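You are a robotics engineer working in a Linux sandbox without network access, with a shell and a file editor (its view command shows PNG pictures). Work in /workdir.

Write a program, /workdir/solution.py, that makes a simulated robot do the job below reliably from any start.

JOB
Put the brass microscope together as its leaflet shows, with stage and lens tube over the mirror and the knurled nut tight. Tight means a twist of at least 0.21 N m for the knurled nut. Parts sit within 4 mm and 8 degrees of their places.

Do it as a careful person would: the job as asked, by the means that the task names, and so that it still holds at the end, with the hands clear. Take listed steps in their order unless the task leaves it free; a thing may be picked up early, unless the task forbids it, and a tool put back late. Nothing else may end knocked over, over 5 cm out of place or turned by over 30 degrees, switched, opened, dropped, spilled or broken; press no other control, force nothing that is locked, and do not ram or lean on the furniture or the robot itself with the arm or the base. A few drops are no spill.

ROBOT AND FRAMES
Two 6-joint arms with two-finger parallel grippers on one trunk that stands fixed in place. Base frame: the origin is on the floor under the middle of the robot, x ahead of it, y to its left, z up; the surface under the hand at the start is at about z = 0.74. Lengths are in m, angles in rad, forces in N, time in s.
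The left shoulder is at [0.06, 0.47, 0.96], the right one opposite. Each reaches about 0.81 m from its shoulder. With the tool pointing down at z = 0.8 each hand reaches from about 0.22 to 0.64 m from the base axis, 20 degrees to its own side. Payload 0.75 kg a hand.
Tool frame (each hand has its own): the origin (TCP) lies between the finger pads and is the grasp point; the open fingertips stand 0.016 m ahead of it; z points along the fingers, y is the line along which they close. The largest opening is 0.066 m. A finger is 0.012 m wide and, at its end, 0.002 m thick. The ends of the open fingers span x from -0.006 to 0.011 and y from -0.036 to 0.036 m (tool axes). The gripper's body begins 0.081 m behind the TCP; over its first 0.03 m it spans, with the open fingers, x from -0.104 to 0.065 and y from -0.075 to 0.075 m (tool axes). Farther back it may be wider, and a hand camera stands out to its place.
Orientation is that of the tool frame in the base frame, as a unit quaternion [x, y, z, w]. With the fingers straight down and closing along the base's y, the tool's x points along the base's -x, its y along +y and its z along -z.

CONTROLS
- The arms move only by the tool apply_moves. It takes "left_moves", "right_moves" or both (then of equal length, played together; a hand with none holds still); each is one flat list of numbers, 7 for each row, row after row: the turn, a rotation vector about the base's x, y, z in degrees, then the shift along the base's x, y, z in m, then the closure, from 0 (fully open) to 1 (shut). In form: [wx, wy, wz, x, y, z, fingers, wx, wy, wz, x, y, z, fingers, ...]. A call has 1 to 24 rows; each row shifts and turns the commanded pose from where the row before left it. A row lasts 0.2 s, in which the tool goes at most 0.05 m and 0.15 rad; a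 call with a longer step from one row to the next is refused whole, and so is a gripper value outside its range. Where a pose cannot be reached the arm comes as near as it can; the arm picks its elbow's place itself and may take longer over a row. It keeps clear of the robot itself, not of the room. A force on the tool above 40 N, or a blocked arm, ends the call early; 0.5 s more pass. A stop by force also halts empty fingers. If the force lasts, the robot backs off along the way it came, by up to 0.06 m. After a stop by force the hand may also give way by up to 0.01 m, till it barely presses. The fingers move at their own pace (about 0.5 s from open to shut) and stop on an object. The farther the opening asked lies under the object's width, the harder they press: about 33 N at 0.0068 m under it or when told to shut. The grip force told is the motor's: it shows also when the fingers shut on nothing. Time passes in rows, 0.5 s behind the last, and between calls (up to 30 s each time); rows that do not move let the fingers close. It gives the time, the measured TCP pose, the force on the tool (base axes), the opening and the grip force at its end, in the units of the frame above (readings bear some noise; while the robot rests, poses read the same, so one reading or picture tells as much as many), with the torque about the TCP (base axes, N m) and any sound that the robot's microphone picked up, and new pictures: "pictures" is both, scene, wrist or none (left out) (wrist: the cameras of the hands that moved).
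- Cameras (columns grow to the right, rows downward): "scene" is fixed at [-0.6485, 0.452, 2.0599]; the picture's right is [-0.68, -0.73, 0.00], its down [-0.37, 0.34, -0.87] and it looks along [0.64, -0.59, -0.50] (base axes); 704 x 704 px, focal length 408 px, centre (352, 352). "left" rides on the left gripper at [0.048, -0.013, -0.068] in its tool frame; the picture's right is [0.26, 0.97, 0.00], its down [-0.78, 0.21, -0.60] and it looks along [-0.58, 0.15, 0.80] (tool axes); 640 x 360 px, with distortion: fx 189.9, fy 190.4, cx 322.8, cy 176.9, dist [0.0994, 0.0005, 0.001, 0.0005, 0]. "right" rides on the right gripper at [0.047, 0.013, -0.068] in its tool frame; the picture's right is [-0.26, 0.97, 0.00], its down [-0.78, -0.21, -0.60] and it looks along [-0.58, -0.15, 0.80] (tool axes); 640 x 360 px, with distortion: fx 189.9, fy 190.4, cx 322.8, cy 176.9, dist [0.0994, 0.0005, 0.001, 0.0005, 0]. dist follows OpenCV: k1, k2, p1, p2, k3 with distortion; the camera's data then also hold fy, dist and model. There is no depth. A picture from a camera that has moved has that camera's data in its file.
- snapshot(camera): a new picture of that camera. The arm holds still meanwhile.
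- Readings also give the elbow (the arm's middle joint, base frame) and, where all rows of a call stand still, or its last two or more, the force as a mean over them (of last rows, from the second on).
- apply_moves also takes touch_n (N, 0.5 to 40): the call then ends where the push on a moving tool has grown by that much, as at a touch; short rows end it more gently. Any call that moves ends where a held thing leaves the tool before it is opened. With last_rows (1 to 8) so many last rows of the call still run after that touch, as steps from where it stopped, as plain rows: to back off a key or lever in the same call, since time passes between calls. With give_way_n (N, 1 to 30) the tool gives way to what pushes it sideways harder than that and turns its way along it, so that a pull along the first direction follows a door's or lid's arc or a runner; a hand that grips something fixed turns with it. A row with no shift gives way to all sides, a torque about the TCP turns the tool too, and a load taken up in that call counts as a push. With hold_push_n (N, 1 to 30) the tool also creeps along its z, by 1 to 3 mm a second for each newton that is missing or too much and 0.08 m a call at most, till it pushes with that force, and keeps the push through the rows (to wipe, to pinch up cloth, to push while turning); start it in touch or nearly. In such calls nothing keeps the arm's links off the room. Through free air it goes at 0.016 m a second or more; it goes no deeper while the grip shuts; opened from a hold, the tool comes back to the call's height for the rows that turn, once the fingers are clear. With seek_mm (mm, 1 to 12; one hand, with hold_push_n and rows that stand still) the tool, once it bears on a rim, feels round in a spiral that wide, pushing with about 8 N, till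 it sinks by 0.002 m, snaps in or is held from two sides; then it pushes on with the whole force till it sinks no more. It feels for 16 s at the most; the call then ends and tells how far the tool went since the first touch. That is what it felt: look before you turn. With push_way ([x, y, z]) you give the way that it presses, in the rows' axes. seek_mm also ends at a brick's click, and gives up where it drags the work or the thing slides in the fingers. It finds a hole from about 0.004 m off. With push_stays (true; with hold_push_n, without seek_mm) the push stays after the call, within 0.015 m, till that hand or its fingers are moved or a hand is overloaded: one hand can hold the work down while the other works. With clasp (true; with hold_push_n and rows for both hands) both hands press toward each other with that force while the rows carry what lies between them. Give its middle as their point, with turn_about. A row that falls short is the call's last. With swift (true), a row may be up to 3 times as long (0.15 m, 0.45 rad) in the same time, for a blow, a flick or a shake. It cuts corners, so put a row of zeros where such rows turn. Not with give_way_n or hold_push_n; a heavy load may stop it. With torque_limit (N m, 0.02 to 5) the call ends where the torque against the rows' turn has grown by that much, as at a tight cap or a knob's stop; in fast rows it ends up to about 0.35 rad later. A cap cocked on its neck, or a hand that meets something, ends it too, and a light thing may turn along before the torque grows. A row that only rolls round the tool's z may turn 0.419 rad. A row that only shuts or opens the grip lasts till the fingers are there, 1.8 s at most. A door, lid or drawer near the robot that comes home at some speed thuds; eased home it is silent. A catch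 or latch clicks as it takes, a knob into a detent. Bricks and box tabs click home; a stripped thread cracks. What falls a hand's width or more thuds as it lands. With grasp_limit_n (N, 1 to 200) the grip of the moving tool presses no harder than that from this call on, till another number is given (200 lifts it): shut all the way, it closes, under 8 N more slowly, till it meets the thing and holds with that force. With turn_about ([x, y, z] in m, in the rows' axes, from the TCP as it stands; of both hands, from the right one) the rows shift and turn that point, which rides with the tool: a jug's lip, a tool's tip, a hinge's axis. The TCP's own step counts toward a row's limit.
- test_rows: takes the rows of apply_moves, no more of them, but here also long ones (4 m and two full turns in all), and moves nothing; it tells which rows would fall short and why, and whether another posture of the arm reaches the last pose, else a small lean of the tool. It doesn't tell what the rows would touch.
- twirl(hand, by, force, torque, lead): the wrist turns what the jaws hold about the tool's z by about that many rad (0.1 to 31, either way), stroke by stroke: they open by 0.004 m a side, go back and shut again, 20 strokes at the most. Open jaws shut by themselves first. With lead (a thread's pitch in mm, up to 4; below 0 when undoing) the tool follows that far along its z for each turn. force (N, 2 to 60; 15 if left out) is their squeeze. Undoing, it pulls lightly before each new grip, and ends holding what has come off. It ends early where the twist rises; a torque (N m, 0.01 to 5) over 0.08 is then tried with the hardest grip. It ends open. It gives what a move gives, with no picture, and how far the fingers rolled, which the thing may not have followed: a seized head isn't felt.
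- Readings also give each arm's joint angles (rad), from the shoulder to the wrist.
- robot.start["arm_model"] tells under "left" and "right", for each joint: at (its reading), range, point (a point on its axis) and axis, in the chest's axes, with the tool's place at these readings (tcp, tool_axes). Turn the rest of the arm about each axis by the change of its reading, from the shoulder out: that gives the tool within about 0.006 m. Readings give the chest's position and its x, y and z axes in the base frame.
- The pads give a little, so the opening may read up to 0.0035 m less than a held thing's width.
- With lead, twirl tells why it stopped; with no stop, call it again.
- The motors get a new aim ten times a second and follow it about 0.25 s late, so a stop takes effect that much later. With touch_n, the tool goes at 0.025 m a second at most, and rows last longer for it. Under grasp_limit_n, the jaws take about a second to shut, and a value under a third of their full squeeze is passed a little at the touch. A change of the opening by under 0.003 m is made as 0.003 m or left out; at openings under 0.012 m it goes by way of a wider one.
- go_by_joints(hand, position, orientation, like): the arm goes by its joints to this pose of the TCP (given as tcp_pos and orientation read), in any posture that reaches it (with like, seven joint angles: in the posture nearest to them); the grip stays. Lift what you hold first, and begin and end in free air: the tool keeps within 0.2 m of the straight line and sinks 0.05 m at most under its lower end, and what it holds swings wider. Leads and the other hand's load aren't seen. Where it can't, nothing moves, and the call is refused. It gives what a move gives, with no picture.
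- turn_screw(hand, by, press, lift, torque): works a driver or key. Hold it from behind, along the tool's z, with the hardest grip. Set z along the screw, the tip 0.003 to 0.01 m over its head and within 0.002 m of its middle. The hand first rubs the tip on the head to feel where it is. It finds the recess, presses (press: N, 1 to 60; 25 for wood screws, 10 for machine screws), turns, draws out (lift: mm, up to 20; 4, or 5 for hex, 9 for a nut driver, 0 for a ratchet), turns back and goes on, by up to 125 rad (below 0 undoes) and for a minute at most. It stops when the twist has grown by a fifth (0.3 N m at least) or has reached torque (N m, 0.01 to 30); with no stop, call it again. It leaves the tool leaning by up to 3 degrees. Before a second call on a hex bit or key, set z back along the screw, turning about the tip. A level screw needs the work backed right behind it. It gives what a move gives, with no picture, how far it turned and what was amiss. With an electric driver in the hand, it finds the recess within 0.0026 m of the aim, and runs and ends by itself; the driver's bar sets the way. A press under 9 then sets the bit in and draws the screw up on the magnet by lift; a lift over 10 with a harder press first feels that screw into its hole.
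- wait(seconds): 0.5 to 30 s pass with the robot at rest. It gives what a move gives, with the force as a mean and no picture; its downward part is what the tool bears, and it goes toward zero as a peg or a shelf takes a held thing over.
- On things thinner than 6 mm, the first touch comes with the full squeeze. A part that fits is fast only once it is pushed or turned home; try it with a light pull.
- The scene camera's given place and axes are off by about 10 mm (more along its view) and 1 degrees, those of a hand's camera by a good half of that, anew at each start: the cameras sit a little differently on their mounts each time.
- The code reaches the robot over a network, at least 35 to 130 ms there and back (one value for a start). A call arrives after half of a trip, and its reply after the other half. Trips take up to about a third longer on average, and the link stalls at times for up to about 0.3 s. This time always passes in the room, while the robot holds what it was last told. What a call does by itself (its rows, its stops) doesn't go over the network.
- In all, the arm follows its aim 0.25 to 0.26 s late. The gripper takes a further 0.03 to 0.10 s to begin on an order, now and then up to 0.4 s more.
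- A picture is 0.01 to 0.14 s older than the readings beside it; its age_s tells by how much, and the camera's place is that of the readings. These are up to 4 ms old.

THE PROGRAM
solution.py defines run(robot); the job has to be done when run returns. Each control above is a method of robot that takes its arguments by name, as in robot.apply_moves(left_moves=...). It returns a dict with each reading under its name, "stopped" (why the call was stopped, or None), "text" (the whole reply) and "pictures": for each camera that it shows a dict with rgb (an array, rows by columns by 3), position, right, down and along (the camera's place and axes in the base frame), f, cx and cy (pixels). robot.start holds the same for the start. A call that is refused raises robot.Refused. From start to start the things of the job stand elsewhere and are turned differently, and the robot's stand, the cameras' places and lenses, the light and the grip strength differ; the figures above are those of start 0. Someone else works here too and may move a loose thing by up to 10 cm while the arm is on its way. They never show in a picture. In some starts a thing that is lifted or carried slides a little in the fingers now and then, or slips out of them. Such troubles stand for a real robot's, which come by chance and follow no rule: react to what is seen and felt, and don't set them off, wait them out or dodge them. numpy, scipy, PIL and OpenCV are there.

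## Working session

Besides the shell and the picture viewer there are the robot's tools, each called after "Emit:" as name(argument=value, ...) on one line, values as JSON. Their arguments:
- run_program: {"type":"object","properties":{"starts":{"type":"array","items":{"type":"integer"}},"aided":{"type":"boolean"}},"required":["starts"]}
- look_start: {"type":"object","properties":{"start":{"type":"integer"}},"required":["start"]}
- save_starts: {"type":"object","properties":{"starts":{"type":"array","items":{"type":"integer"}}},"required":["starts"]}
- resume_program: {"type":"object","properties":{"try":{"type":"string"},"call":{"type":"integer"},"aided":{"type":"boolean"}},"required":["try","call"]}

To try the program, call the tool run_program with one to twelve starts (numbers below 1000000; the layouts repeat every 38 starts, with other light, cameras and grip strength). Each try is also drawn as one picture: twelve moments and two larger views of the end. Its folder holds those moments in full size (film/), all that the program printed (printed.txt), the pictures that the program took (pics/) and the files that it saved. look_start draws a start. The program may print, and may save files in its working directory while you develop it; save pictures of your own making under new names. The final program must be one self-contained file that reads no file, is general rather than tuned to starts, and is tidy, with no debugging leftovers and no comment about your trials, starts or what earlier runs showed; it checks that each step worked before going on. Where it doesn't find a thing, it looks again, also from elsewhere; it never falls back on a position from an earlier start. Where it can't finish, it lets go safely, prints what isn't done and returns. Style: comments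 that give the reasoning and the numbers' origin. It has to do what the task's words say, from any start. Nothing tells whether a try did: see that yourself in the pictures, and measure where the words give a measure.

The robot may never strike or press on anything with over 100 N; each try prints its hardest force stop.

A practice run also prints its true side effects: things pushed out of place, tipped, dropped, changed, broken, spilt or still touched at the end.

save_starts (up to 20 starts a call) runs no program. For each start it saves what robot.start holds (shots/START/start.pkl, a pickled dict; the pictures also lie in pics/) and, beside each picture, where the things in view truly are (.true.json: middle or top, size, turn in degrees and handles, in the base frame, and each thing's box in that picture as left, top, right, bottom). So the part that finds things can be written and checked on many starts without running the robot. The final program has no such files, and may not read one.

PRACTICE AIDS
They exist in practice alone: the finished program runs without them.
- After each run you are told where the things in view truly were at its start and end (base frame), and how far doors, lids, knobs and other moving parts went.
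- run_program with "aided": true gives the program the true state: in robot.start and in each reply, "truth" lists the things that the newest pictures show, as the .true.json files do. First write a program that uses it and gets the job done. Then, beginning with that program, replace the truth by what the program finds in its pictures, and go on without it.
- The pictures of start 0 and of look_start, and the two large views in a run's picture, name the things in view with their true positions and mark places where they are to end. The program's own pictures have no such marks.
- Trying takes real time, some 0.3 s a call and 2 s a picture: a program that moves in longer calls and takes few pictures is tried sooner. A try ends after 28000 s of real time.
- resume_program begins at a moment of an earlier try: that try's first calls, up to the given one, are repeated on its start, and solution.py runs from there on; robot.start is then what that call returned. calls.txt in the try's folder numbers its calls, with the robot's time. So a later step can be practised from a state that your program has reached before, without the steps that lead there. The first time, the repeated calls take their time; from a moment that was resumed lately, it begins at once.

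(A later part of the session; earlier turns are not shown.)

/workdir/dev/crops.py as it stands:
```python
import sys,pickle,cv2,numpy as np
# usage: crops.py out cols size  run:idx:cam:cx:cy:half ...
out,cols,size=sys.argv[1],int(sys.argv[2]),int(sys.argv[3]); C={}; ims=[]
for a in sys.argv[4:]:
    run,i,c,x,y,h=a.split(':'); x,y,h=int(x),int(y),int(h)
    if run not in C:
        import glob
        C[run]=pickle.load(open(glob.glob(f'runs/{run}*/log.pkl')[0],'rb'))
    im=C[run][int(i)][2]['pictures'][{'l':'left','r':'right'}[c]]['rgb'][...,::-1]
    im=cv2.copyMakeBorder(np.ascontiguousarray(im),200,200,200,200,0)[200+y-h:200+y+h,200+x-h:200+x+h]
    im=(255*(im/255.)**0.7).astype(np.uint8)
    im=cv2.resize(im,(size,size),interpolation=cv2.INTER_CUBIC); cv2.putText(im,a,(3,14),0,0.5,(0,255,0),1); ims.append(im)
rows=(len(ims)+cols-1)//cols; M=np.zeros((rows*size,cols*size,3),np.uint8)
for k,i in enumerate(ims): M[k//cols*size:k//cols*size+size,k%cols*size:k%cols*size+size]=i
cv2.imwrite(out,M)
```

View /tmp/m.png

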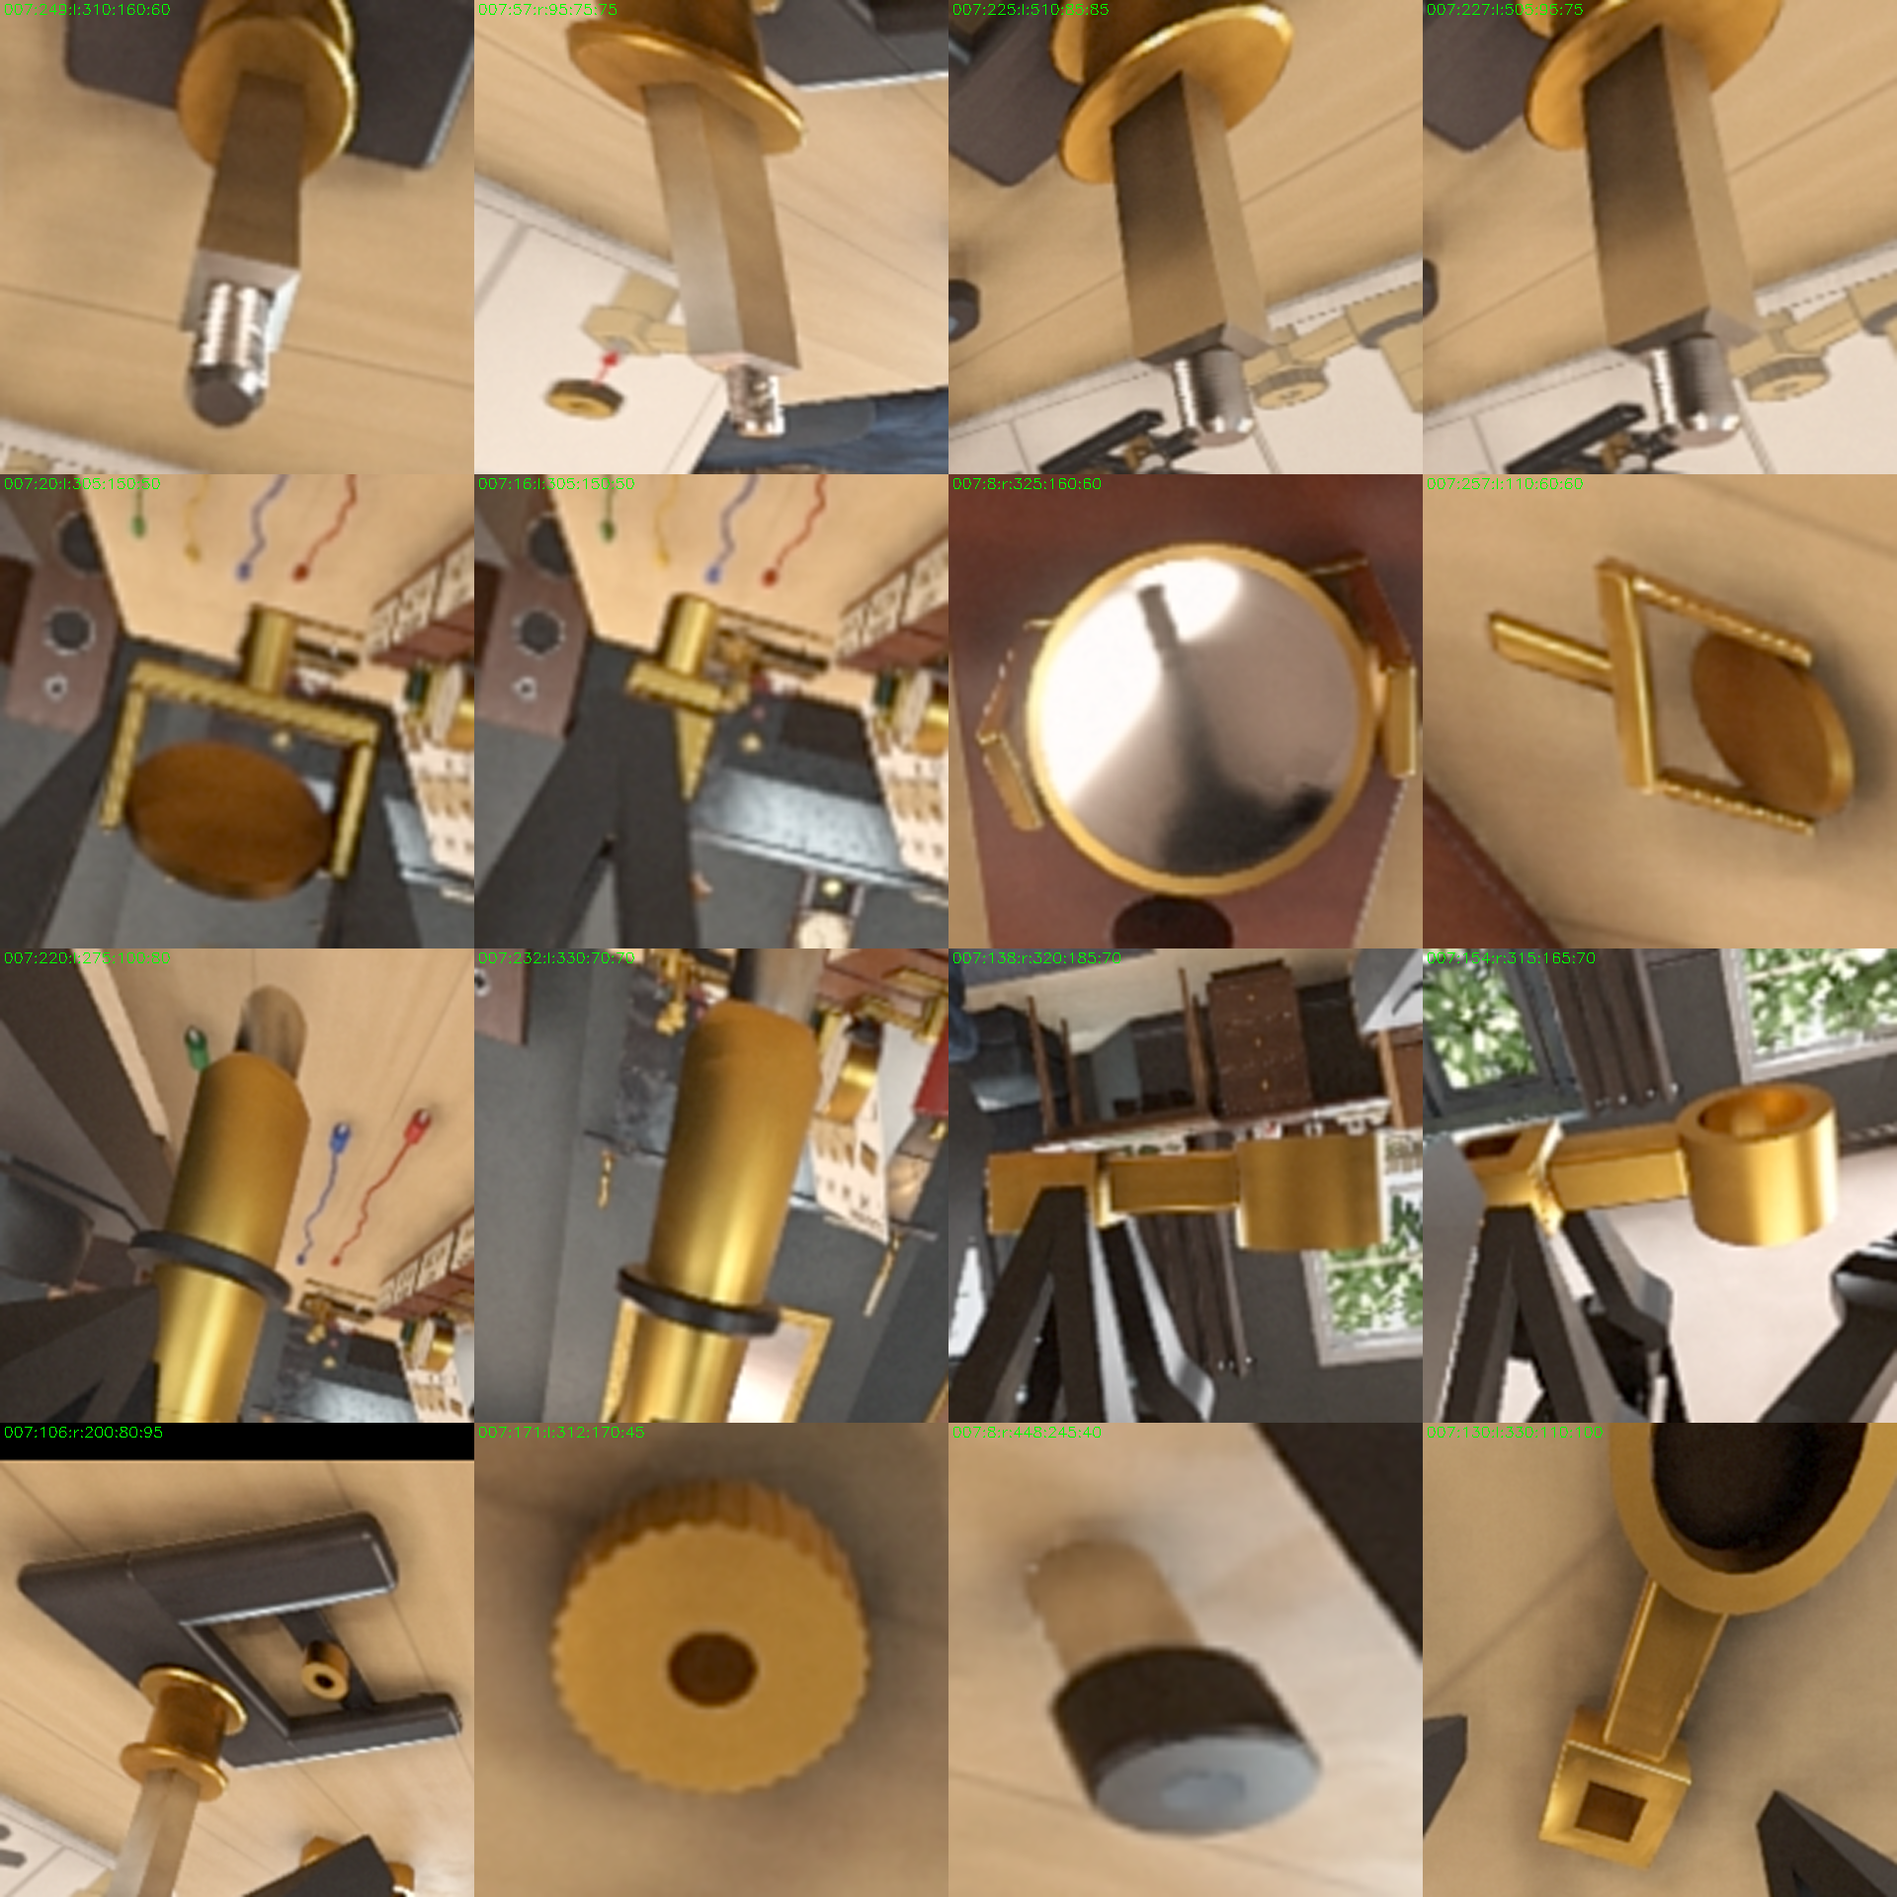

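```bash
cd /workdir; python3 - <<'E'
import pickle,cv2,numpy as np
def g(im): return (255*(im[...,::-1]/255.)**0.55).astype(np.uint8)
L=pickle.load(open('runs/007_start2/log.pkl','rb'))
a=[g(L[i][2]['pictures']['left']['rgb']) for i in (91,92)]
a+=[g(pickle.load(open(f'shots/{s}/start.pkl','rb'))['pictures']['left']['rgb']) for s in (9,6)]
M=np.vstack([np.hstack(a[:2]),np.hstack(a[2:])]); M=cv2.resize(M,None,fx=1.5,fy=1.5,interpolation=cv2.INTER_CUBIC); cv2.imwrite('/tmp/m.png',M)
E
python3 dev/crops.py /tmp/m2.png 3 640 007:16:l:290:250:120 007:20:l:300:250:130 007:138:r:290:270:100 007:232:l:310:230:110 007:34:l:280:240:120 007:154:r:290:260:110
```

```text
(no output)
```

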